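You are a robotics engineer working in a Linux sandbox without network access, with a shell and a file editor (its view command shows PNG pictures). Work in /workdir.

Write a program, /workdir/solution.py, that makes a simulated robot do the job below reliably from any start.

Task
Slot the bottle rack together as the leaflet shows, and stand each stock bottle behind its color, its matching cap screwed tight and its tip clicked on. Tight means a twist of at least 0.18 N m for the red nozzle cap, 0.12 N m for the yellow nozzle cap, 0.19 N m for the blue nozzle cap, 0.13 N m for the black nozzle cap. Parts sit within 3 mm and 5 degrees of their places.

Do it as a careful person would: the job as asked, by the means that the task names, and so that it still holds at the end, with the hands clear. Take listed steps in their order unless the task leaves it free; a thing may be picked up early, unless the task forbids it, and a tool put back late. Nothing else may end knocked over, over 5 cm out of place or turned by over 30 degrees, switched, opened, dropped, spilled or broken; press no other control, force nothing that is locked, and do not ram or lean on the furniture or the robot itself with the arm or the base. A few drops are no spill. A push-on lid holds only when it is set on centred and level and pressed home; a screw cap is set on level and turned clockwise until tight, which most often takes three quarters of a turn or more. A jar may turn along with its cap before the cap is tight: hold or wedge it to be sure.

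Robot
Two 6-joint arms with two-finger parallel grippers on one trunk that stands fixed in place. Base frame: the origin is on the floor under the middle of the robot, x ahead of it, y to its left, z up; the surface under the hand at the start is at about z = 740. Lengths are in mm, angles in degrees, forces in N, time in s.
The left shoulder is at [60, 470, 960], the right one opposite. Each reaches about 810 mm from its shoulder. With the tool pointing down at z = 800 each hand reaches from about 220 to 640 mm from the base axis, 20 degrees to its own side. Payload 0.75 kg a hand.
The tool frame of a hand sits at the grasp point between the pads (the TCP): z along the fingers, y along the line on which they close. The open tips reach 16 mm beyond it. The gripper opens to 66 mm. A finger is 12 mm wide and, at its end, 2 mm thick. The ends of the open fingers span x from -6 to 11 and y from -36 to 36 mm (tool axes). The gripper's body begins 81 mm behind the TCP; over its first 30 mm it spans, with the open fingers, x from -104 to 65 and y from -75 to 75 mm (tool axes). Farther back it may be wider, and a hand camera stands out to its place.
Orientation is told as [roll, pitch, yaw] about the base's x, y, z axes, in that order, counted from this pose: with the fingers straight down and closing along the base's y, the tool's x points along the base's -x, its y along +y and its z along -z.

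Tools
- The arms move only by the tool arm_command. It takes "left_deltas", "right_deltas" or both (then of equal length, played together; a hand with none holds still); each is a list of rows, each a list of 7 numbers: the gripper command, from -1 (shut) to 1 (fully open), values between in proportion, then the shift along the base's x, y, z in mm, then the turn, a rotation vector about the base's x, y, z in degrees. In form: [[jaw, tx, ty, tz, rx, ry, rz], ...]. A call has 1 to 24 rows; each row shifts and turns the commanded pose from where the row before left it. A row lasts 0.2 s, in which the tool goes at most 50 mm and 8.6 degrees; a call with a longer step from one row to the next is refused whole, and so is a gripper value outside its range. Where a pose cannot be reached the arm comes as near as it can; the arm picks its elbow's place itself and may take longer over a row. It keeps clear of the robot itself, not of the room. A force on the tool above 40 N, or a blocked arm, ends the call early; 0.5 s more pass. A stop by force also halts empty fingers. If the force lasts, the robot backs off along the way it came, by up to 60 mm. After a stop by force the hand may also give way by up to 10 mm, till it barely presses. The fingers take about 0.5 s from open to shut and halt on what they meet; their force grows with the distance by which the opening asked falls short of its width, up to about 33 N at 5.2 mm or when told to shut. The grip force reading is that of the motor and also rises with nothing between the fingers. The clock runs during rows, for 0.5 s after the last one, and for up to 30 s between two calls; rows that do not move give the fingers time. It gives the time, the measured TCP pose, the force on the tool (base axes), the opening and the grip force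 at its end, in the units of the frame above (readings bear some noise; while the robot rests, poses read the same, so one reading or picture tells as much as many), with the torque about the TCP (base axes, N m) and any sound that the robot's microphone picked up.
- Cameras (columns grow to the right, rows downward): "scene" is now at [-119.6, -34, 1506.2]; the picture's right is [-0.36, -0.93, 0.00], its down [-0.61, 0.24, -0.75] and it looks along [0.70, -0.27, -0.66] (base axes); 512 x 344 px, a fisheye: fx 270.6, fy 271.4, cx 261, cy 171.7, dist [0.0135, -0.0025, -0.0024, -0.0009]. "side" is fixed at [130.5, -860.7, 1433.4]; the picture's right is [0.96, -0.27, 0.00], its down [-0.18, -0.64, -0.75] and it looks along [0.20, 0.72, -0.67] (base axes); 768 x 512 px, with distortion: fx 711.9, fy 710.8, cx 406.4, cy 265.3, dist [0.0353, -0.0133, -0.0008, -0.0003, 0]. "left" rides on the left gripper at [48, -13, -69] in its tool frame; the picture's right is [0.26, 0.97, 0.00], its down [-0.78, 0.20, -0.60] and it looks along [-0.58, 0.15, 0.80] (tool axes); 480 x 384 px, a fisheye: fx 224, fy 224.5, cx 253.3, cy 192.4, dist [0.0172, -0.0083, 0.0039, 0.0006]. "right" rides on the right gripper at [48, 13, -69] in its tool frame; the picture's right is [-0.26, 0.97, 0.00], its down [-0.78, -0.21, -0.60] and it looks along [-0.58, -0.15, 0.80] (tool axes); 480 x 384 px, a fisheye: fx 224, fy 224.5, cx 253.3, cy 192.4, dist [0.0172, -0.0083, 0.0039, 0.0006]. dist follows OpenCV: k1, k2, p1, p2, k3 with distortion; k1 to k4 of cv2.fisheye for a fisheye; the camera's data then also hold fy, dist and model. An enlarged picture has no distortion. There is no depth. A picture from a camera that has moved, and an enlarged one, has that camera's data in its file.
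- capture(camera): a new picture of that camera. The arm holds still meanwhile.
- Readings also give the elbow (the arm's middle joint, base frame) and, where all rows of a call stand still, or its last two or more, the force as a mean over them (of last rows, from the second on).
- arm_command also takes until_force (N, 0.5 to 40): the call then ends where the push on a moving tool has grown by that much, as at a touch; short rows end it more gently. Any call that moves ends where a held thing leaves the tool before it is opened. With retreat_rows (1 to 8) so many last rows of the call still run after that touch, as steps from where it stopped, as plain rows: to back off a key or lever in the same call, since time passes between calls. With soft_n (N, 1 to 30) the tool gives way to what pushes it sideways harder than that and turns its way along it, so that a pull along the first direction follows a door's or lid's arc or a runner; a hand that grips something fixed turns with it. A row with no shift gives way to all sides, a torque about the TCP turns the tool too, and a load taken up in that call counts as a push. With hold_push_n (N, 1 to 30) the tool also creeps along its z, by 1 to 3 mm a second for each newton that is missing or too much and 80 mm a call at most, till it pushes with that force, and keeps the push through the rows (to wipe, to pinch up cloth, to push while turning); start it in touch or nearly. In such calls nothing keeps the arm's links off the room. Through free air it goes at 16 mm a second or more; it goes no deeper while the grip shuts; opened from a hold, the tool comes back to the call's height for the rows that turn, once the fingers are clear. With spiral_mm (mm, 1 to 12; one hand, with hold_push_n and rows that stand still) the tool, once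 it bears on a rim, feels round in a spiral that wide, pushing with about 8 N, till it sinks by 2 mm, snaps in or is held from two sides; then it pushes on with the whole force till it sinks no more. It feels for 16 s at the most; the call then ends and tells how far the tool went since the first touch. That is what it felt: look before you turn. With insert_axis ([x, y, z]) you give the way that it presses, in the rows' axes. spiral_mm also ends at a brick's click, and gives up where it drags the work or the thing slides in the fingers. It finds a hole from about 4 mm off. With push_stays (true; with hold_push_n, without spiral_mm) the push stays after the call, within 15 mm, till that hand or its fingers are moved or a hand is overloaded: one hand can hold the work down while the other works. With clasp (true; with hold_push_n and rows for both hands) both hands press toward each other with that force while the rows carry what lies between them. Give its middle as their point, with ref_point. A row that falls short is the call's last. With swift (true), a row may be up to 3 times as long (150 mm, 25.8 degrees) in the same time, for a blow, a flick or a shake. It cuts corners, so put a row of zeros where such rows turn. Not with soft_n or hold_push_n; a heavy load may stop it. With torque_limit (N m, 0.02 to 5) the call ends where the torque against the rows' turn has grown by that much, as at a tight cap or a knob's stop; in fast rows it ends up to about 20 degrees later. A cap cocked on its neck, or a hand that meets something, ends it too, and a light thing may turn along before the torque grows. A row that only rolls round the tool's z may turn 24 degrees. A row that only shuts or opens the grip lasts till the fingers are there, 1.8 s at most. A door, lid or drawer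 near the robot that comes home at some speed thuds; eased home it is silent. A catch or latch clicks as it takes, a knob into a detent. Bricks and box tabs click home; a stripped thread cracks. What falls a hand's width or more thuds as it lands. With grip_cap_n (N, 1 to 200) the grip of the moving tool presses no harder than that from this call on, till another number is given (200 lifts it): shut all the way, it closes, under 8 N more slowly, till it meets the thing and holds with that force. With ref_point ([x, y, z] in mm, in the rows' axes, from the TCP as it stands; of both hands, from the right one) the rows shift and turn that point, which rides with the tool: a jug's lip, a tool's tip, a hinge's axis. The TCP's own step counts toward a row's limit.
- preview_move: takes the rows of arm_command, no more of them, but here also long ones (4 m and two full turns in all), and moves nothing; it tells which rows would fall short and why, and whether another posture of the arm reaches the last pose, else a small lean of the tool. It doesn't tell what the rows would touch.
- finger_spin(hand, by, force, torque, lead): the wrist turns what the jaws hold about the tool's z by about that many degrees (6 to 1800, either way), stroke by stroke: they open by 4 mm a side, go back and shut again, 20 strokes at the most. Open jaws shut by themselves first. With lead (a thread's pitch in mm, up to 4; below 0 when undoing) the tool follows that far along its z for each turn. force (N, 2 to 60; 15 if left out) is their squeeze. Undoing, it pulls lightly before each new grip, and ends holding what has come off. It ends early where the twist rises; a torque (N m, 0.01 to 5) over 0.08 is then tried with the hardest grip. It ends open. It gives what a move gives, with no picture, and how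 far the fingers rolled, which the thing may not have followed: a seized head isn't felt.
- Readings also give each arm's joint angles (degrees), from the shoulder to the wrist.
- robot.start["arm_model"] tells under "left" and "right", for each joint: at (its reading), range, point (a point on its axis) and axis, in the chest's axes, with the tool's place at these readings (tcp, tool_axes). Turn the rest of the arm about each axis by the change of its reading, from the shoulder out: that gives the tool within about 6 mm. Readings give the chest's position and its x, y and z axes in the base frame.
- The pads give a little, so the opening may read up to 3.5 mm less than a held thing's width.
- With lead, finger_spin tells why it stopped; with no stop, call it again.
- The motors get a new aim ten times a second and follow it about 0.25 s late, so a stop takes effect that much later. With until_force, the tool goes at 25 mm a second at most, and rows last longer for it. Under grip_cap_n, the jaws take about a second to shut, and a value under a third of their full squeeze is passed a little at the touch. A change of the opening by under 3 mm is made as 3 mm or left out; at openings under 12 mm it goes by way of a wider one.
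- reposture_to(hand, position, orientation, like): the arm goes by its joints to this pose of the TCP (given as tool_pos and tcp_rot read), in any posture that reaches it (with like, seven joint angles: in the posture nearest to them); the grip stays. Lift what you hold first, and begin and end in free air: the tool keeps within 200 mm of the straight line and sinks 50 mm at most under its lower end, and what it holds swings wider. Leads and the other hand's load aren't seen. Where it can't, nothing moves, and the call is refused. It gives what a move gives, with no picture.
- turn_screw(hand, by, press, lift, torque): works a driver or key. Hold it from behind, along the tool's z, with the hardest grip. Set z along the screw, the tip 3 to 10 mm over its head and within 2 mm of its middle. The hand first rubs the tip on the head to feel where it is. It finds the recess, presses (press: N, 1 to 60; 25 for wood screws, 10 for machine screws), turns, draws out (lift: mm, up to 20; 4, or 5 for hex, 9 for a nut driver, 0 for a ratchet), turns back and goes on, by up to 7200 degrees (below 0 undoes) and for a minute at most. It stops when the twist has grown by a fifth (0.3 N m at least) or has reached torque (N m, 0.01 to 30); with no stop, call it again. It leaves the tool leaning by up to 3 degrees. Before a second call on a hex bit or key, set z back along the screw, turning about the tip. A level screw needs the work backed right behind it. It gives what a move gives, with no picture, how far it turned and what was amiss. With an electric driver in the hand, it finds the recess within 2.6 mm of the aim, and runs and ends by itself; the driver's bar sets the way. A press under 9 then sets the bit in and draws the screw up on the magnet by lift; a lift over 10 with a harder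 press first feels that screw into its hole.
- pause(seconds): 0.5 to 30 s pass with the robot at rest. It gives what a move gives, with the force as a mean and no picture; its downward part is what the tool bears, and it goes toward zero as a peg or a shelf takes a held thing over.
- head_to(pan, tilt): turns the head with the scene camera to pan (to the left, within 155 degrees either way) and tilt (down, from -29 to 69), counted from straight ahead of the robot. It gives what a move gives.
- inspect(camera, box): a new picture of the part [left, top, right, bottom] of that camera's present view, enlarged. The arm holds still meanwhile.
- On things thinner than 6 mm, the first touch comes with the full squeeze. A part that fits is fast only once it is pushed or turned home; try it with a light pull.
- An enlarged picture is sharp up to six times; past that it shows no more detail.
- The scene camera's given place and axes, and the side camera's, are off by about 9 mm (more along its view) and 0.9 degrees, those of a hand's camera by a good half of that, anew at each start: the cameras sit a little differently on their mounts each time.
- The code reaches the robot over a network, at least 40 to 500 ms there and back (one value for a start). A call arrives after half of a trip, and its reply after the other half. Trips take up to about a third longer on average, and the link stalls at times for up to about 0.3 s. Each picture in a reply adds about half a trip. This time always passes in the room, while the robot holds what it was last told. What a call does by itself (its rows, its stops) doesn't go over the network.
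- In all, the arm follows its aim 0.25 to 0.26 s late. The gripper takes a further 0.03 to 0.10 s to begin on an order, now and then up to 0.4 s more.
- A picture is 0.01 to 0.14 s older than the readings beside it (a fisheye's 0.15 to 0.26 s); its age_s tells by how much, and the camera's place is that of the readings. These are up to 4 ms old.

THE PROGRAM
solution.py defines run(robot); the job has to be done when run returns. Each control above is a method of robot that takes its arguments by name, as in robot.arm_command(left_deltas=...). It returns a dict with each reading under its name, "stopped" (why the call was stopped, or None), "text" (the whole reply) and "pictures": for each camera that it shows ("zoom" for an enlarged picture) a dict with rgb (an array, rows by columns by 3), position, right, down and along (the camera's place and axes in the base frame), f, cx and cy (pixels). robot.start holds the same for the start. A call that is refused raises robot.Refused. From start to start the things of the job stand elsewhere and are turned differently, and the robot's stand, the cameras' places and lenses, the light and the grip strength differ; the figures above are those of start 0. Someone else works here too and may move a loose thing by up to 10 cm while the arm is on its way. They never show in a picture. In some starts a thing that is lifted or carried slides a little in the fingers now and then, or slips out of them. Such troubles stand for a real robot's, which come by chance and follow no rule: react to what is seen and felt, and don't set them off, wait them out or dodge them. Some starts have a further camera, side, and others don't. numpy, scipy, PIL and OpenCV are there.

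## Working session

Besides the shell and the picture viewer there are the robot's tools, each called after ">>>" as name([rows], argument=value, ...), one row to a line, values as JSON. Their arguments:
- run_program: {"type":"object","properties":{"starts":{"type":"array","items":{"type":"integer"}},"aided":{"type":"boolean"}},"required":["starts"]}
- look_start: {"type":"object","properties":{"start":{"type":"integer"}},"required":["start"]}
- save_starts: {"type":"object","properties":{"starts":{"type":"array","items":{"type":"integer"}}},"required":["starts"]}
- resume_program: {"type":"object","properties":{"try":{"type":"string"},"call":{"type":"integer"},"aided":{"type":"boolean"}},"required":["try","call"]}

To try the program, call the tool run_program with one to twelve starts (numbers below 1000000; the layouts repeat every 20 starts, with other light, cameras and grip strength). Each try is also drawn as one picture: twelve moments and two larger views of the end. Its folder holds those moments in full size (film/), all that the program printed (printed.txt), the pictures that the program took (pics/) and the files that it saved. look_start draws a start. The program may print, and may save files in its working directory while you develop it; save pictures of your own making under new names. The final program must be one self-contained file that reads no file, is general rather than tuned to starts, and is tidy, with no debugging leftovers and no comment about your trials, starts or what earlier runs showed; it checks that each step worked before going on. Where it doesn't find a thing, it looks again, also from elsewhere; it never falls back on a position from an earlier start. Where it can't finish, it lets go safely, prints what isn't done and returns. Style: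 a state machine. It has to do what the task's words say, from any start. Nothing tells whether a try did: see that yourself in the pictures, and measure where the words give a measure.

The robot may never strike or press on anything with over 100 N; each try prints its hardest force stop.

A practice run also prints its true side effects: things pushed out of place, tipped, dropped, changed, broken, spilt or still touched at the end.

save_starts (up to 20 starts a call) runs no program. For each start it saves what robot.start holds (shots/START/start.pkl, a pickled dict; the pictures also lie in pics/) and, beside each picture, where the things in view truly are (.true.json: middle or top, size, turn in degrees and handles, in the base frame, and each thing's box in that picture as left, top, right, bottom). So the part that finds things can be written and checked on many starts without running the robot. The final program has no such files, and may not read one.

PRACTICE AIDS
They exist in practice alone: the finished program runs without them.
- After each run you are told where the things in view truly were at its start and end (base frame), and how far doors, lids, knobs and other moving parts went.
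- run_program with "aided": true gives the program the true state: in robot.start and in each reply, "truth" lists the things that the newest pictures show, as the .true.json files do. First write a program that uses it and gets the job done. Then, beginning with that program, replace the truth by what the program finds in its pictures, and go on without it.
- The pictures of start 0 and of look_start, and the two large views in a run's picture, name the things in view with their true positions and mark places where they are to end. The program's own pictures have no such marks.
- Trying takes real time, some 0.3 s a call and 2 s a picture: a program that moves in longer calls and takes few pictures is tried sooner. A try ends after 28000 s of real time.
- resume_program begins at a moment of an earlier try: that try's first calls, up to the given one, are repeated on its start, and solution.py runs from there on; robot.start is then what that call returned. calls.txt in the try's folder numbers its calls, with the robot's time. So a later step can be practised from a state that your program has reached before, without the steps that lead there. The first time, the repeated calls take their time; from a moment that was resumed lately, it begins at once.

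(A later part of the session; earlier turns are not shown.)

```bash
cd /workdir && sed -n 60,300p src/d_arm.py; sed -n 196,240p src/b_shapes.py
```

```text
        self.mount = inv(read_pose(start, name)) @ View(start["pictures"][name]).T
        self.cast = colour_cast(start["pictures"][name])
        self.error, self.doubt = np.zeros(len(ARM_DOUBT)), ARM_DOUBT
        self.jaw, self.width = 1.0, 0.0
        self.held = self.source = self.grip = self.first_grip = None
        self.drift, self.way = np.zeros(6), np.zeros(6)
        self.aim, self.goal = self.lead(self.q), self.q

    @property
    def q(self):
        joints = read_joints(self.link.reading, self.name)
        exact = self.chain.solve(read_pose(self.link.reading, self.name), joints)
        return exact if exact is not None and np.abs(exact - joints).max() < 2 else joints

    def read(self, what):
        return self.link.reading[f"{self.name}_{what}"]

    def footing(self, error):
        return nudged(np.eye(4), np.r_[error[6:11], 0], self.chain.shoulder)

    def tool(self, q=None, error=None):
        error = self.error if error is None else error
        return self.footing(error) @ self.chain.forward((self.q if q is None else q) + error[:6])

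    def eye(self, error=None):
        """The camera in the tool's frame."""
        return nudged(self.mount, (self.error if error is None else error)[11:], self.mount[:3, 3])

    def camera(self, view, error=None):
        return self.tool(error=error) @ self.eye(error)

    def solve(self, T, near=None):
        q = self.chain.solve(inv(self.footing(self.error)) @ T, near)
        return None if q is None else q - self.error[:6]

    def lead(self, q, way=0.0):
        """The aim that brings the soft joints, moving that way, to the angles q against their sag and friction."""
        elbow, wrist, _ = self.chain.frames(q)
        reach, fore = (np.linalg.norm((wrist - joint)[:2]) / 1000 for joint in (self.chain.shoulder, elbow))
        sag, friction = vec(0, 2.45 * reach, 2.27 * fore, 0, 0, 0), vec(0.2, 1.56 * reach, 0.41, 0.08, 0.1, 0.27)
        return q + self.drift - sag + way * friction

    def strain(self, q, slack=0.0):
        """A cost that grows toward the joints' limits, a stretched elbow and a straight wrist."""
        if q is None:
            return math.inf
        bend = q[2] - self.chain.crook
        arm_room = min(66 - q[1], bend - 16, 160 - q[2])
        wrist_room = min(135 - abs(q[3]), abs(q[4]) - 14, q[4] + 100, 120 - q[4], 165 - abs(q[5]))
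        if min(arm_room, wrist_room) < -slack:
            return math.inf
        return (0.5 * (max(0, 42 - bend) + max(0, q[2] - 140) + max(0, 35 - abs(q[4])) + max(0, q[4] - 108))
                + 0.08 * abs(q[3]) + 0.02 * abs(q[5]))

    def rows(self, aims):
        rows = []
        for first, last in zip([self.aim] + aims, aims):
            only_rolls = np.abs(last - first)[:5].max() < 1e-6
            n = int(np.abs(last - first).max() / (ROLL_DEG if only_rolls else ROW_DEG)) + 1
            while True:
                poses = [self.chain.forward(first + (last - first) * k / n) for k in range(n + 1)]
                steps = np.array([deviation(b, a) for a, b in zip(poses, poses[1:])])
                if only_rolls or (np.linalg.norm(steps.reshape(-1, 2, 3), axis=2) < (ROW_MM, ROW_DEG)).all():
                    break
                n += 1
            rows += [[float(self.jaw), *step] for step in steps.tolist()]
        return rows

    def send(self, aims, **options):
        """Plays the joint aims."""
        rows = self.rows(aims)
        calls = math.ceil(len(rows) / ROWS)
        for k in range(calls):
            part = rows[k * len(rows) // calls:(k + 1) * len(rows) // calls]
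            stopped = self.link.call("arm_command", **{self.name + "_deltas": part}, **options)["stopped"]
            if stopped:
                self.aim, self.goal, self.way = self.q, self.q, np.zeros(6)
                raise Trouble(f"the {self.name} arm was stopped: {stopped}")
        self.aim = aims[-1]

    def follow(self, path, touching=False, **options):
        """Goes through the joint angles of the path, leading each joint by its sag and friction."""
        aims, aim, last, way = [], self.aim, self.goal if touching else self.q, self.way
        for q in path:
            moves = np.abs(q - last) > 0.03
            way = np.where(moves, np.sign(q - last), way)
            aim = np.where(moves, self.lead(q, way), aim)
            last = np.where(moves, q, last)
            aims.append(aim)
        before = self.q
        old = self.aim  # dev
        self.send(aims, **options)
        moved(self, before, old, aims, path, way, touching)  # dev
        self.way, self.goal = way, last
        if not touching:
            driven = np.abs(last - before) > 0.03
            self.drift = self.drift + 0.25 * driven * np.clip(last - self.q, -1, 1)

    def line(self, start, end, near, pace=40.0):
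        """Joint angles along a straight line, in steps of at most `pace`; None where the arm can't."""
        swing = rotvec(end[:3, :3] @ start[:3, :3].T)
        ahead = [unit(T[:3, 1] * (1, 1, 0) + 1e-9) for T in (start, end)]
        short = wrap(heading(ahead[1]) - heading(ahead[0])) if np.linalg.norm(swing) > 30 else 0.0
        for about_z in (short, short - math.copysign(360, short)):
            tilt = rotvec(rot_z(-about_z) @ end[:3, :3] @ start[:3, :3].T)
            shift = end[:3, 3] - start[:3, 3]
            n = int(max(np.linalg.norm(shift) / pace, (abs(about_z) + np.linalg.norm(tilt)) / 8.0)) + 1
            path, q = [], near
            for share in np.arange(1, n + 1) / n:
                T = pose(start[:3, 3] + shift * share, rot_z(about_z * share) @ turn(tilt * share) @ start[:3, :3])
                before, q = q, self.solve(T, q)
                if q is None or np.abs(q - before).max() > 40 or abs(q[5]) > 173:
                    break
                path.append(q)
            else:
                return path
        return None

    def route(self, poses, pace=40.0, near=None):
        near = self.q if near is None else near
        path, start = [], self.tool(near)
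        for end in poses:
            leg = self.line(start, end, near, pace)
            if leg is None:
                return None
            path, start, near = path + leg, end, leg[-1]
        return path

    def move(self, *poses, pace=40.0, touching=False, **options):
        """Straight lines through the poses; in touch with something, from the last goal on."""
        path = self.route(poses, pace, self.goal if touching else None)
        if path is None:
            raise Trouble(f"the {self.name} arm can't get to {poses[-1][:3, 3].round()}")
        self.follow(path + path[-1:], touching, **options)

    def bearing(self, q, force):
        """The aim with which the tool, held up at q, bears straight down with that force."""
        torque = np.degrees(self.chain.jacobian(q)[2]) * -force / 1000
        way = np.where(np.abs(GIVE * torque) > 0.1, np.sign(torque), self.way)
        return self.lead(q, way) + GIVE * torque

    def relax(self):
        """Stops pressing on whatever the tool touches."""
        self.send([self.lead(self.q)] * 2)
        self.goal, self.way = self.q, np.zeros(6)

    def settle(self, T, within=0.5, point=(0, 0, 0), tries=6):
        """Corrects until `point` of the tool is that near its place, seen from above. Returns the miss."""
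        lags = 0
        for attempt in range(tries + 1):
            now = self.tool()
            miss = apply(T, point) - apply(now, point)
            lags = lags + 1 if miss[2] < -3 else 0
            if lags == 4:
                raise Trouble(f"the {self.name} hand is held up by something")
            twist = rotvec(T[:3, :3] @ now[:3, :3].T)
            if attempt == tries or (np.hypot(*miss[:2]) < within and abs(miss[2]) < 1 + 2 * within
                                    and np.abs(twist).max() < 0.3 + within):
                return miss
            J = self.chain.jacobian(self.q)
            J[:3] += np.radians(np.cross(J[3:].T, now[:3, :3] @ vec(*point))).T
            weight = vec(1, 1, 0.3, 0.6, 0.6, 1.0)
            stiff = vec(1.5, 2.0, 1.5, 0.3, 0.3, 0.3) * (np.linalg.norm(miss) < 2.5)
            A = np.vstack([J * weight[:, None], np.diag(stiff)])
            step = np.linalg.lstsq(A, np.r_[np.r_[miss, twist] * weight, np.zeros(6)], rcond=None)[0]
            self.follow([self.q + step])

    def set_opening(self, opening, **options):
        self.jaw = jaw_for(opening)
        self.send([self.aim], **options)

    def repost(self, T, like=None):
        """Goes to T by the joints, which also tells exactly where the arm aims."""
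        self.drift = np.zeros(6)
        aim = self.lead(self.solve(T, like))
        target = self.chain.forward(aim)
        self.link.call("reposture_to", hand=self.name, position=target[:3, 3].tolist(),
                       orientation=pose_angles(target).tolist(), like=np.insert(aim, 2, 0.0).tolist())
        self.aim, self.goal, self.way = aim, self.q, np.zeros(6)

    @property
    def grips(self):
        """Whether the shut fingers are as far apart as what they should hold is wide."""
        return -4 < self.read("opening") - self.width < 2

    @property
    def load(self):
        """The pose of the thing in the hand."""
        return self.tool() @ self.grip

    def suppose_slid(self, way):
        """Takes the thing in the hand to sit that much further along its own x."""
        self.grip, self.first_grip = (grip @ pose((way, 0, 0)) for grip in (self.grip, self.first_grip))

    def picture(self):
        return View(self.link.call("capture", camera=self.name)["pictures"][self.name], self.cast)

    def fingers(self):
        return Body(fingers_shape(round(max(self.read("opening"), 0.5)), 1.0), self.tool(), rides=True)


class Head:
    """The scene camera."""

    def __init__(self, link):
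        self.link, self.cast = link, colour_cast(link.robot.start["pictures"]["scene"])
        self.error, self.doubt = np.zeros(6), vec(6, 6, 10, 0.7, 0.7, 0.7)

    def camera(self, view, error=None):
        return view.T @ nudged(np.eye(4), self.error if error is None else error, np.zeros(3))

    def panorama(self, low, high, tilt=52.0, focal=850.0, tile=(170, 114)):
        """Enlarged pictures of the table between two corners, joined into one view."""
        self.link.call("head_to", pan=5.0, tilt=tilt)
        whole = View(self.link.call("capture", camera="scene")["pictures"]["scene"])
        corners = np.array([(x, y, z) for x in np.linspace(low[0], high[0], 5) for y in np.linspace(low[1], high[1], 5)
                            for z in (TABLE_TOP, TABLE_TOP + 120)])
        local = apply(inv(whole.T), corners)
        uv = np.clip(whole.project(local), 0, (whole.width, whole.height))
        flat = local[:, :2] / local[:, 2:] * focal
        origin, size = flat.min(0), np.ptp(flat, axis=0).astype(int)
        ticks = [(origin[k] + np.arange(size[k])) / focal for k in (0, 1)]
        rays = np.dstack([*np.meshgrid(*ticks), np.ones(size[::-1])])
        rgb, depth = np.zeros((*size[::-1], 3), np.uint8), np.zeros(size[::-1], np.float32)
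        counts = np.ceil(np.ptp(uv, axis=0) / (0.9 * np.array(tile))).astype(int)
        for cell in np.ndindex(*counts):
            middle = uv.min(0) + np.ptp(uv, axis=0) * (np.array(cell) + 0.5) / counts
            corner = np.clip(middle - np.array(tile) / 2, 0, vec(whole.width, whole.height) - tile).astype(int)
            part = self.link.call("inspect", camera="scene", box=[*corner.tolist(), *(corner + tile).tolist()])
            part = View(part["pictures"]["zoom"])
            at = part.project(rays @ (whole.T[:3, :3].T @ part.T[:3, :3])).astype(np.float32)
            inside = np.minimum(at, (part.width - 1, part.height - 1) - at).min(-1)
            tones = cv2.remap(part.rgb, at[..., 0], at[..., 1], cv2.INTER_CUBIC)
            own, usual = tones[::4, ::4], whole.sample(whole.tones, whole.project(rays[::4, ::4]))
            fair = (inside[::4, ::4] > 0) & (np.maximum(usual.max(-1), own.max(-1)) < 240) & (usual.min(-1) > 40)
            gain = np.median(usual[fair].sum(-1) / (own[fair].sum(-1) + 1)) if fair.sum() > 100 else 1.0
            rgb[inside > depth] = np.minimum(tones[inside > depth] * gain, 255)
            depth = np.maximum(depth, inside)
        right, down, along = whole.T[:3, :3].T
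        return View({"rgb": rgb, "position": whole.T[:3, 3], "right": right, "down": down, "along": along,
                     "f": focal, "cx": -origin[0], "cy": -origin[1]}, self.cast)
FINGER_END, FINGER_MIDDLE = 16.0, 4.0
PITCH, SLOT, HALF_SPAN = 57.0, 6.8, 28.5
FLOOR_TOP, GROOVE_FLOOR, RACK_TOP = 12.0, 9.0, 62.0
STATIONS = [PITCH * k for k in range(-2, 3)]
CELLS = {name: PITCH * (k - 1.5) for k, name in enumerate(COLORS)}
DIVIDER_HEIGHT, RAIL_HEIGHT, BOTTLE_HEIGHT, CAP_HEIGHT, TIP_HEIGHT = 53.0, 50.0, 106.0, 33.5, 18.7


def rack_base_shape():
    grooves, slots = ([(x, SLOT, depth) for x in STATIONS] for depth in (FLOOR_TOP - GROOVE_FLOOR, 25.7))
    floor = notched_plate(132, (-48, 48), (0, FLOOR_TOP), top=grooves)
    wall = notched_plate(132, (HALF_SPAN - 3, HALF_SPAN + 3), (FLOOR_TOP, RACK_TOP), top=slots)
    blocks = [((-132, -48, 0), (132, 48, FLOOR_TOP)), ((-132, HALF_SPAN - 3, 0), (132, HALF_SPAN + 3, RACK_TOP))]
    return Faceted(PINE, floor[0] + wall[0], floor[1] + wall[1], blocks)


def divider_shape():
    pieces, edges = notched_plate(44, (-3, 3), (0, DIVIDER_HEIGHT), [(-HALF_SPAN, SLOT, 28)], [(HALF_SPAN, SLOT, 28.3)])
    return Faceted(WALNUT, pieces, edges, [((-44, -3, 0), (44, 3, DIVIDER_HEIGHT))], step=1.0)


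def rail_shape():
    pieces, edges = notched_plate(132, (-3, 3), (0, RAIL_HEIGHT), bottom=[(x, SLOT, 24.5) for x in STATIONS])
    labels = [(-114, 114, 26.5, 47.5, WHITE)]
    for name, x in CELLS.items():
        labels += [(x - 25.5, x + 25.5, 28.5, 45.3, COLORS[name]), (x - 14.8, x + 14.8, 6, 20, COLORS[name])]
    for left, right, bottom, top, _ in labels[1:]:
        ring = [(left, -3, bottom), (right, -3, bottom), (right, -3, top), (left, -3, top)]
        edges += zip(ring, ring[1:] + ring[:1])
    return Faceted(PINE, pieces, edges, [((-132, -3, 0), (132, 3, RAIL_HEIGHT))], labels, step=1.5)


def bottle_shape(c):
    profile = [(0, 0, WHITE, 0), (21.5, 0, WHITE, 0), (23.4, 2, WHITE, 0), (23.4, 14, c, 1), (23.4, 79, WHITE, 1),
               (23.4, 84, WHITE, 0), (21.8, 87.5, WHITE, 0), (13, 93, WHITE, 0), (13, BOTTLE_HEIGHT, WHITE, 0),
               (11.8, BOTTLE_HEIGHT, MOTLEY, 1), (11.8, 92, MOTLEY, 0), (0, 92, MOTLEY, 0)]
    return Turned(c, profile, [(23.4, 85), (20.5, 89), (13, BOTTLE_HEIGHT)])


def cap_shape(c):
    profile = [(0, 0, c, 0), (16.2, 0, c, 1), (16.2, 13, c, 1), (7.2, 13, c, 0), (4.6, 18.5, c, 0), (3, 18.5, c, 0),
               (3, 27, c, 0), (1.7, CAP_HEIGHT, c, 1), (0, CAP_HEIGHT, c, 0)]
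    return Turned(c, profile, [(16.3, 13), (7, 18.5), (3, CAP_HEIGHT)], step=0.6)
```

```bash
cd /workdir; wc -l src/*.py; cat src/e_world.py
```

```text
   164 src/a_geom.py
   251 src/b_shapes.py
   473 src/c_vision.py
   300 src/d_arm.py
   291 src/e_world.py
   166 src/f_scene.py
   314 src/g_plan.py
   556 src/h_skills.py
   320 src/i_job.py
  2835 total


# ---------------------------------------------------------------- what stands where

TABLE_TOP, MAT_TOP = 740.0, 748.0
TABLE_MIDDLE = vec(380, 0, TABLE_TOP)
# The robot's own platform stands higher than the table and hides a strip of it from the head.
PLATFORM_FRONT, PLATFORM_TOP, HIDDEN_UP_TO = 172.0, 848.0, 220.0
PLANAR = [0, 1, 5]
CAMERA_SLACK = np.diag(vec(0.5, 0.5, 0.5, 0.15, 0.15, 0.15) ** 2)


def levelled(T, before):
    """The pose T with the height and tilt that the thing had before."""
    change = T[:3, :3] @ before[:3, :3].T
    return pose((T[0, 3], T[1, 3], before[2, 3]), rot_z(heading(change[:, 0])) @ before[:3, :3])


def covariance(spread, R=np.eye(3), lever=np.zeros(3)):
    """The covariance, in the base axes, of a pose that shifts along and turns about the axes R,
    which meet `lever` away from it."""
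    axes = block_diag(R, R)
    axes[:3, 3:] = np.radians(np.cross(R.T, lever)).T
    return axes @ np.diag(np.square(spread)) @ axes.T


class Thing:
    """A part of the job. It rests by itself at `own`, or sits on a host at `seat`. `shunned` is
    a line along which the fingers failed to close on it, `peg` the foot of a peg that it lies beside."""

    def __init__(self, kind, colour, shape):
        self.kind, self.colour, self.shape = kind, colour, shape
        self.name = f"{colour} {kind}" if colour else kind
        self.round = isinstance(shape, Turned)
        self.own = self.resting = self.host = self.seat = self.last_seen = self.shunned = self.peg = None
        self.riders, self.decoys, self.fast = [], [], False

    @property
    def T(self):
        return self.own if self.host is None else self.host.T @ self.seat

    @property
    def middle(self):
        return apply(self.T, self.shape.middle)

    @property
    def stands(self):
        return self.T[2, 2] > 0.9

    @property
    def known(self):
        return self.host.known if self.host else self.own is not None

    @property
    def lineage(self):
        """What carries it, from the table up, and itself."""
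        return (self.host.lineage if self.host else []) + [self]

    def put(self, T):
        if self.host is None:
            self.own = T
        else:
            self.seat = inv(self.host.T) @ T

    def rest(self, T):
        self.forget()
        self.own = self.resting = T

    def mount(self, host, seat):
        self.forget()
        self.host, self.seat = host, seat
        host.riders.append(self)

    def fasten(self, seat):
        """Takes it to sit on that seat for good; a bottle keeps its play in the cell."""
        self.fast, self.resting = True, seat
        self.calm()

    def calm(self):
        """Drops what a picture cannot have told: a thing that rests is level, and one that is fast is on its seat."""
        if self.host is None:
            self.own = levelled(self.own, self.resting)
        elif self.fast:
            self.seat = levelled(self.seat, self.resting) if self.kind == "bottle" else self.resting

    def forget(self):
        if self.known:
            self.last_seen = self.middle
        if self.host is not None:
            self.host.riders.remove(self)
        self.own = self.host = self.shunned = self.peg = None
        self.fast = False

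    def lookalikes(self):
        """Poses that are easily taken for the present one."""
        if self.host is None and (self.kind == "divider" or self.round and not self.stands):
            return [nudged(self.T, vec(0, 0, 0, 0, 0, 180), self.middle)]
        return []

    def parts(self, without=()):
        """Its shape and those of all that it carries."""
        return [(self.shape, np.eye(4))] + [(shape, rider.seat @ place) for rider in self.riders if rider not in without
                                            for shape, place in rider.parts(without)]

    def rests(self):
        """The ways in which it can rest on a level top, with its middle over the origin; standing first."""
        ways = [np.eye(3)] + ([rot_y(90)] if self.round else [] if self.kind == "base" else [rot_x(90), rot_x(-90)])
        return [pose(np.r_[-(R @ self.shape.middle)[:2], -round((self.shape.points @ R[2]).min() - 0.2) if k else 0], R)
                for k, R in enumerate(ways)]


class Table:
    """A map of the bare table top and of the leaflet behind the work, made from a view from the head."""

    CELL, LOW, HIGH = 3.0, vec(150, -600), vec(820, 780)

    def __init__(self, view, camera, things):
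        xs, ys = (np.arange(self.LOW[k], self.HIGH[k], self.CELL) for k in (0, 1))
        grid = np.dstack([*np.meshgrid(xs, ys, indexing="ij"), np.full((len(xs), len(ys)), TABLE_TOP)])
        uv = view.project(apply(inv(camera), grid))
        looks = view.sample(cv2.GaussianBlur(view.features, (0, 0), 1.2), uv)
        base = next(thing for thing in things if thing.kind == "base")
        covered = view.sample(hidden_by(view, camera, [Body(base.shape, base.T)], 4).astype(np.float32), uv)[..., 0]
        reach = base.shape.gap(apply(inv(base.T), grid.reshape(-1, 3))).reshape(uv.shape[:2])
        under = ((cv2.dilate(covered, np.ones((5, 5))) > 0) & (reach < 60)) | (reach < 18)
        miss = looks - np.median(looks[~under & (reach < 70)], axis=0)
        change = cv2.morphologyEx(looks, cv2.MORPH_GRADIENT, np.ones((3, 3))).max(-1)
        even = change < max(0.075, 2.5 * np.median(change[~under & (reach < 70)]))
        bare = even & (np.hypot(miss[..., 0], miss[..., 1]) < 0.09) & (miss[..., 2] > -0.55) & view.shows(uv)
        bare &= grid[..., 0] > HIDDEN_UP_TO
        bare = cv2.morphologyEx((bare | under).astype(np.uint8), cv2.MORPH_OPEN, np.ones((7, 7)))
        _, labels = cv2.connectedComponents(bare, connectivity=4)
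        bare = (labels == np.bincount(labels[reach < 10]).argmax()).astype(np.uint8)
        self.bare = cv2.dilate(cv2.morphologyEx(bare, cv2.MORPH_CLOSE, np.ones((9, 9))), np.ones((3, 3))) > 0
        to_edge = cv2.distanceTransform(np.pad(self.bare, 1).astype(np.uint8), cv2.DIST_L2, 5)[1:-1, 1:-1]
        self.space = self.CELL * (to_edge - 0.5)
        last = median_filter(xs[-1 - self.bare[::-1].argmax(0)] * self.bare.any(0), 9)
        foot = np.flatnonzero((last > base.T[0, 3] + 30) & (np.abs(np.roll(last, 6) - np.roll(last, -6)) < 24))
        self.far = np.full(len(ys), self.HIGH[0])
        if len(foot):
            nearest = foot[np.abs(ys[:, None] - ys[foot]).argmin(1)]
            self.far = np.where(np.abs(ys - ys[nearest]) < 150, last[nearest], self.far)
        for thing in things:
            beside = np.abs(ys - thing.middle[1]) < 40
            self.far[beside] = np.maximum(self.far[beside], thing.middle[0] + 35)

    def index(self, points):
        cell = np.rint((np.asarray(points)[..., :2] - self.LOW) / self.CELL).astype(int)
        return tuple(np.moveaxis(np.clip(cell, 0, np.array(self.bare.shape) - 1), -1, 0))

    def room(self, points):
        """How far the bare top reaches around the points."""
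        return self.space[self.index(points)]

    def floor(self, points):
        return np.where(self.bare[self.index(points)], TABLE_TOP, MAT_TOP)

    def before_leaflet(self, points):
        far = self.far[self.index(points)[1]]
        return np.where(far < self.HIGH[0] - 20, far + 0.25 * (points[..., 2] - TABLE_TOP) - points[..., 0], 1e3)


def spots_around(centre, reach, thing):
    """A grid of places for a thing's middle; `reach` is a radius or half the sides of a box."""
    step = spot_stride(thing.shape)
    half = np.ones(2) * reach
    offsets = np.dstack(np.meshgrid(*[np.arange(-h, h + step, step) for h in half])).reshape(-1, 2)
    if np.isscalar(reach):
        offsets = offsets[np.linalg.norm(offsets, axis=1) <= reach]
    return np.asarray(centre[:2]) + offsets


def find(view, camera, thing, spots, others, rests=None, count=1, hidden=None):
    """The best poses for the thing on the spots, each with a verdict from 0 to 1."""
    hidden = hidden_by(view, camera, others) if hidden is None else hidden
    found = []
    for rest in rests or thing.rests():
        for T in candidates(view, camera, thing.shape, rest, spots, hidden, 2 * count + 4):
            body = Body(thing.shape, T, vec(6, 6, 0.5, 0.3, 0.3, 8))
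            refine([view], camera, [body] + others, None, (8, 5, 3, 2.5))
            points, materials, weights = stencil(thing.shape, body.T, camera[:3, 3])
            uv = view.project(apply(inv(camera), points))
            open_to_view = view.shows(uv, 0) & (view.sample(hidden.astype(np.float32), uv[None]).ravel() < 0.5)
            inside = open_to_view & (weights > 0)
            odds = view.odds_at(uv[open_to_view], materials[open_to_view])
            colour = odds @ weights[open_to_view] / max(weights[inside].sum(), 0.5)
            if body.seen >= 8:
                verdict = math.sqrt(max(colour, 0) * body.agreement * body.seen / (body.seen + 3))
                found.append((verdict, levelled(body.T, T)))
    best = []
    for verdict, T in sorted(found, key=lambda item: -item[0]):
        if all(np.linalg.norm(apply(T, thing.shape.middle) - apply(U, thing.shape.middle)) > 25 for _, U in best):
            best.append((verdict, T))
    return best[:count]


def in_sight(view, camera, T, shape, farthest=1500.0):
    local = apply(inv(camera) @ T, shape.middle)
    distance = np.linalg.norm(local)
    slack = 0.6 * shape.radius * view.focal[0] / max(distance, 1.0)
    return local[2] > -shape.radius and distance < farthest and bool(view.shows(view.project(local), -slack))


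def matched(bodies):
    return sum(body.seen * (body.agreement - 0.4) for body in bodies if body.spread is not None)


class Survey:
    """A Kalman filter over the errors of arms and head and the places of the untouched things."""

    def __init__(self, eyes, things):
        self.blocks, spreads = {}, []
        for owner in eyes + things:
            spread = owner.doubt if owner in eyes else vec(30, 30, 6)
            self.blocks[owner] = np.arange(len(spread)) + sum(map(len, spreads))
            spreads.append(spread)
        self.P = np.diag(np.concatenate(spreads) ** 2)

    def correct(self, H, S, offset, posterior):
        gain = self.P @ H.T @ np.linalg.inv(S)
        step = gain @ offset
        self.P = self.P - gain @ (S - posterior) @ gain.T
        for owner, block in self.blocks.items():
            if isinstance(owner, Thing):
                owner.own = pose(owner.own[:3, 3] + (*step[block][:2], 0), rot_z(step[block][2]) @ owner.own[:3, :3])
            else:
                owner.error = owner.error + step[block]

    def seat_camera(self, arm, view):
        """Finds how the camera sits on the hand, from the outline of the open fingers."""
        block, expected = self.blocks[arm][11:], arm.eye()
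        H = np.eye(len(self.P))[block]
        S = H @ self.P @ H.T + 1e-3 * np.eye(6)
        fingers = Body(fingers_shape(round(arm.read("opening"), 1)), np.eye(4), np.full(6, 0.01))
        step, _ = search(view, expected, patches(view, expected, [fingers], [0]), expected[:3, 3], S, rounds=6)
        camera = inv(nudged(np.eye(4), step, expected[:3, 3])) @ expected
        camera, posterior = refine([view], camera, [fingers], S, (6, 3, 2), [expected, np.eye(4)], noise=1.5)
        if fingers.agreement < 0.5:
            return False
        self.correct(H, S, deviation(camera, expected), posterior[:6, :6])
        return True

    def absorb(self, eye, view, things, farthest=1500.0):
        """Takes in one picture. Returns the things that it confirmed."""
        expected = eye.camera(view)
        around = [thing for thing in things if in_sight(view, expected, thing.T, thing.shape)]
        marks = [thing for thing in around
                 if thing in self.blocks and in_sight(view, expected, thing.T, thing.shape, farthest)]
        lever = np.stack([deviation(eye.camera(view, eye.error + 0.01 * e), expected) / 0.01
                          for e in np.eye(len(eye.error))], 1)
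        starts = [expected]
        while marks:
            H = np.zeros((6 * len(marks) + 6, len(self.P)))
            H[:6, self.blocks[eye]] = lever
            for slot, thing in enumerate(marks, 1):
                H[6 * slot + np.array(PLANAR), self.blocks[thing]] = 1
            S = H @ self.P @ H.T + block_diag(CAMERA_SLACK, *[covariance(footing_spread(0.3, 0.2))] * len(marks))

            def scene(camera):
                bodies = [Body(thing.shape, thing.T, np.ones(6)) for thing in marks]
                bodies += [Body(thing.shape, thing.T) for thing in around if thing not in marks]
                if isinstance(eye, Arm):
                    bodies.append(eye.fingers())
                    bodies[-1].T = camera @ inv(expected) @ bodies[-1].T
                return bodies

            if len(starts) == 1:
                spread = S[:6, :6] + np.diag([S[6, 6], S[7, 7], 1, 0, 0, 0]).clip(0, 150)
                colours = patches(view, expected, scene(expected), range(len(marks)))
                step, _ = search(view, expected, colours, expected[:3, 3], spread, rounds=7)
                starts.append(inv(nudged(np.eye(4), step, expected[:3, 3])) @ expected)
            fits, anchors = [], [expected] + [thing.T for thing in marks]
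            for start in starts:
                bodies = scene(start)
                fits.append((bodies, *refine([view], start, bodies, S, (10, 6, 4, 2.5), anchors, noise=2.0)))
            bodies, camera, posterior = max(fits, key=lambda fit: matched(fit[0]))
            good = [thing for thing, body in zip(marks, bodies) if body.seen >= 8 and body.agreement > 0.6]
            if len(good) == len(marks):
                poses = [camera] + [body.T for body in bodies]
                offset = np.concatenate([deviation(T, anchor) for T, anchor in zip(poses, anchors)])
                if offset @ np.linalg.solve(S, offset) > 60 + 8 * len(marks):
                    return []
                self.correct(H, S, offset, posterior)
                return marks
            marks, starts = good, [camera, expected]
        return []


def footing_spread(shift, twist):
    """How far a standing thing may be from where it is thought to be."""
    return vec(shift, shift, 0.5, 0.3, 0.3, twist)
```

```bash
cd /workdir; cat src/f_scene.py
```

```text
HEAD_SPAN = (170, -560), (780, 760)
SHOULDERS, SHOULDER_RADIUS = vec(60, 470), 70.0
GRIP_SPREAD, SLID_SPREAD = vec(1.0, 0.3, 1.0, 0.5, 1.5, 0.5), vec(4, 0.4, 5, 1, 10, 1)
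SEAT_SPREAD = {"divider": vec(0.5, 0.5, 3, 1.2, 1.2, 0.5), "rail": vec(0.5, 0.5, 3, 1, 1, 0.3),
               "bottle": vec(1.5, 1.5, 0.7, 0.7, 0.7, 0.1), "cap": vec(0.7, 0.7, 3, 3, 3, 0.1),
               "tip": vec(0.5, 0.5, 3, 3, 3, 0.1)}
FAST_SPREAD = vec(0.4, 0.4, 0.6, 0.7, 0.7, 0.1)
# Below what agreement a thing may have slid in the fingers; the rail is seen too edgewise to tell.
SLIDE_SUSPECTED = {"rail": 0.0, "tip": 1.1}
Fit = collections.namedtuple("Fit", "camera bodies free slid")


def convincing(body):
    return body.seen >= 12 and body.agreement > 0.5


def refuted(body):
    return body.seen >= 25 and body.agreement < 0.3


def sagged(grip, shape):
    """The grip after the thing has slid down a little and swung its weight toward the fingers' line."""
    return nudged(grip, vec(0, 0, 5, 0, -np.clip(apply(grip, shape.middle)[0] - PAD[0], -7, 7), 0), PAD)


class Scene:
    """The parts of the job and the table that they stand on."""

    def __init__(self):
        self.base, self.rail = Thing("base", None, BASE), Thing("rail", None, RAIL)
        self.dividers = [Thing("divider", None, DIVIDER) for _ in STATIONS]
        self.bottles, self.caps, self.tips = ({colour: Thing(kind, colour, shapes[colour]) for colour in COLORS}
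                                              for kind, shapes in (("bottle", BOTTLE), ("cap", CAP), ("tip", TIP)))
        self.things = [self.base, *self.dividers, self.rail,
                       *self.bottles.values(), *self.caps.values(), *self.tips.values()]
        self.table = None

    @property
    def known(self):
        return [thing for thing in self.things if thing.known]

    def bodies(self, apart=()):
        """A body for each thing that can move by itself or is listed, with what it carries."""
        units = [thing for thing in self.known if thing.host is None or thing.kind == "bottle" or thing in apart]
        return {thing: Body(thing.parts(units), thing.T) for thing in units}

    def clearance(self, balls, without=()):
        """The least gap from the balls to the table, and that to everything else."""
        centres, radii = balls[:, :3], balls[:, 3]
        platform = box_gap((centres[:, ::2] - (PLATFORM_FRONT, PLATFORM_TOP))[None])
        shoulder = np.hypot(centres[:, 0] - SHOULDERS[0], np.abs(centres[:, 1]) - SHOULDERS[1]) - SHOULDER_RADIUS
        gap = (np.minimum.reduce([self.table.before_leaflet(centres), platform, shoulder]) - radii).min()
        for thing in self.known:
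            if thing not in without:
                near = np.linalg.norm(centres - thing.middle, axis=1) - radii < thing.shape.radius + min(gap, 40)
                if near.any():
                    gap = min(gap, (thing.shape.gap(apply(inv(thing.T), centres[near])) - radii[near]).min())
        return (centres[:, 2] - radii - self.table.floor(centres)).min(), gap

    def spot(self, view, camera, things, centres, reach, least, others=(), rests=slice(None)):
        """Looks in one view for things of one shape around the centres; those found come to rest there."""
        first = things[0]
        spots = spots_around(np.mean(centres, 0), np.ptp(centres, axis=0)[:2] / 2 + reach, first)
        if np.isscalar(reach):
            spots = spots[np.linalg.norm(spots[:, None] - np.array(centres)[:, :2], axis=2).min(1) < reach]
        spots = np.c_[spots, np.full(len(spots), TABLE_TOP if first.kind == "base" else MAT_TOP)]
        if self.table is not None and first.kind != "base":
            spots[:, 2] = self.table.floor(spots)
            spots = spots[self.table.before_leaflet(spots) > 0]
        for decoy in first.decoys:
            spots = spots[np.linalg.norm(spots[:, :2] - decoy[:2], axis=1) > 20]
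        found = find(view, camera, first, spots, [*self.bodies().values(), *others], first.rests()[rests], len(things))
        note("spot", first.name, [(round(v, 2), T[:3, 3].round().tolist(), round(T[2, 2])) for v, T in found])  # dev
        for thing, (verdict, T) in zip(things, found):
            if verdict > least - 0.15 * bool(thing.riders):
                turned = thing.riders and thing.resting[:3, 0] @ T[:3, 0] < 0
                thing.rest(T @ pose(R=rot_z(180)) if turned else T)
        return all(thing.known for thing in things)

    def look(self, arm, *targets, shift=2.5):
        """Measures the targets, what carries them and the thing in the hand, all as the hand sees them.
        Returns the fitted body of each."""
        view = arm.picture()
        expected, tool = arm.camera(view), arm.tool()
        chain = list(dict.fromkeys(thing for target in targets for thing in target.lineage))
        for thing in self.known:
            thing.calm()
        doubt = self.joint_doubt(chain, shift)

        def attempt(starts, wander=False, slide=False, sag=False):
            units = self.bodies(chain)
            free, joint = [units.pop(thing) for thing in chain], doubt
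            for body, T in zip(free, starts):
                body.T, body.spread = T, np.ones(6)
            groups = [(range(len(chain)), covariance(footing_spread(8, 4)))] if wander else []
            if arm.held:
                grip = sagged(arm.first_grip, arm.held.shape) if sag else arm.first_grip
                free.append(Body(arm.held.parts(), tool @ grip, np.ones(6), rides=True))
                lever = tool[:3, :3] @ (grip[:3, 3] - PAD)
                play = SLID_SPREAD if slide else GRIP_SPREAD * (1 + sag)
                joint = block_diag(doubt, covariance(play, tool[:3, :3], lever))
                groups += [([len(chain)], joint[-6:, -6:])] if slide else []
            nearby = [body for thing, body in units.items() if in_sight(view, expected, thing.T, thing.shape, 450)]
            bodies = free + nearby + [arm.fingers()]
            for group, spread in groups:
                pivot = bodies[group[0]].T[:3, 3]
                step, _ = search(view, expected, patches(view, expected, bodies, group), pivot, spread)
                for k in group:
                    bodies[k].T = nudged(bodies[k].T, step, pivot)
            camera, _ = refine([view], expected, bodies, joint, (10, 6, 4, 2.5))
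            return Fit(camera, bodies, free, slide or sag)

        def merit(fit):
            return matched(fit.free) + 60 * snugness(view, fit.camera, fit.bodies, 0)

        lookalikes = [[T] for T in chain[0].lookalikes()] if len(chain) == 1 else []
        starts = [[thing.T for thing in chain]] + lookalikes
        best = max(map(attempt, starts), key=merit) if lookalikes else attempt(starts[0])
        fits = [best]  # dev
        if any(body.agreement < 0.7 for body in best.free[:len(chain)]):
            wider = [attempt(start, wander=True) for start in starts]
            fits += wider  # dev
            best = max([best] + wider, key=lambda fit: matched(fit.free) + 8 * (fit is best))
        if arm.held and best.free[-1].agreement < SLIDE_SUSPECTED.get(arm.held.kind, 0.9):
            start = [expected @ inv(best.camera) @ body.T for body in best.free[:len(chain)]]
            slid = max(attempt(start, slide=True), attempt(start, sag=True), key=lambda fit: matched(fit.free[-1:]))
            fits += [slid]  # dev
            gain, agreement = matched(slid.free[-1:]) - matched(best.free[-1:]), slid.free[-1].agreement
            if agreement > best.free[-1].agreement + 0.06 and gain > (0 if agreement > 0.8 else 5):
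                best = slid
        seen(self, arm, view, best, expected, chain, fits)  # dev
        found = dict(zip(chain + [arm.held], best.free))
        for thing in chain:
            if any(convincing(found[other]) for other in chain if thing in other.lineage):
                thing.put(expected @ inv(best.camera) @ found[thing].T)
        if arm.held and convincing(found[arm.held]):
            arm.grip = arm.eye() @ inv(best.camera) @ found[arm.held].T
            arm.first_grip = arm.grip if best.slid else arm.first_grip
        compare(self, arm, chain)  # dev
        return found

    @staticmethod
    def joint_doubt(chain, shift):
        """The covariance of the camera and of things that move along with what carries them."""
        def spread(thing):
            if thing.host is None:
                return footing_spread(shift, shift / 2)
            return FAST_SPREAD if thing.fast and thing.kind != "bottle" else SEAT_SPREAD[thing.kind]

        spreads, links = [covariance(spread(thing)) for thing in chain], np.eye(6 * len(chain))
        for (i, thing), (j, host) in itertools.product(enumerate(chain), repeat=2):
            if host in thing.lineage[:-1]:
                links[6 * i:6 * i + 6, 6 * j:6 * j + 6] = np.eye(6)
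                lever = thing.T[:3, 3] - host.T[:3, 3]
                links[6 * i:6 * i + 3, 6 * j + 3:6 * j + 6] = np.radians(np.cross(np.eye(3), lever)).T
        return block_diag(2 * CAMERA_SLACK, links @ block_diag(*spreads) @ links.T) if chain else 2 * CAMERA_SLACK

    def confirm(self, arm, target, shift=2.5):
        """Measures the target, or at least what carries it; raises Lost where the picture tells otherwise."""
        found = self.look(arm, target, shift=shift)
        for thing in target.lineage:
            above = [found[other] for other in target.lineage if thing in other.lineage]
            if not any(map(convincing, above)) and (thing.host is None or refuted(found[thing])):
                raise Lost(thing)
```

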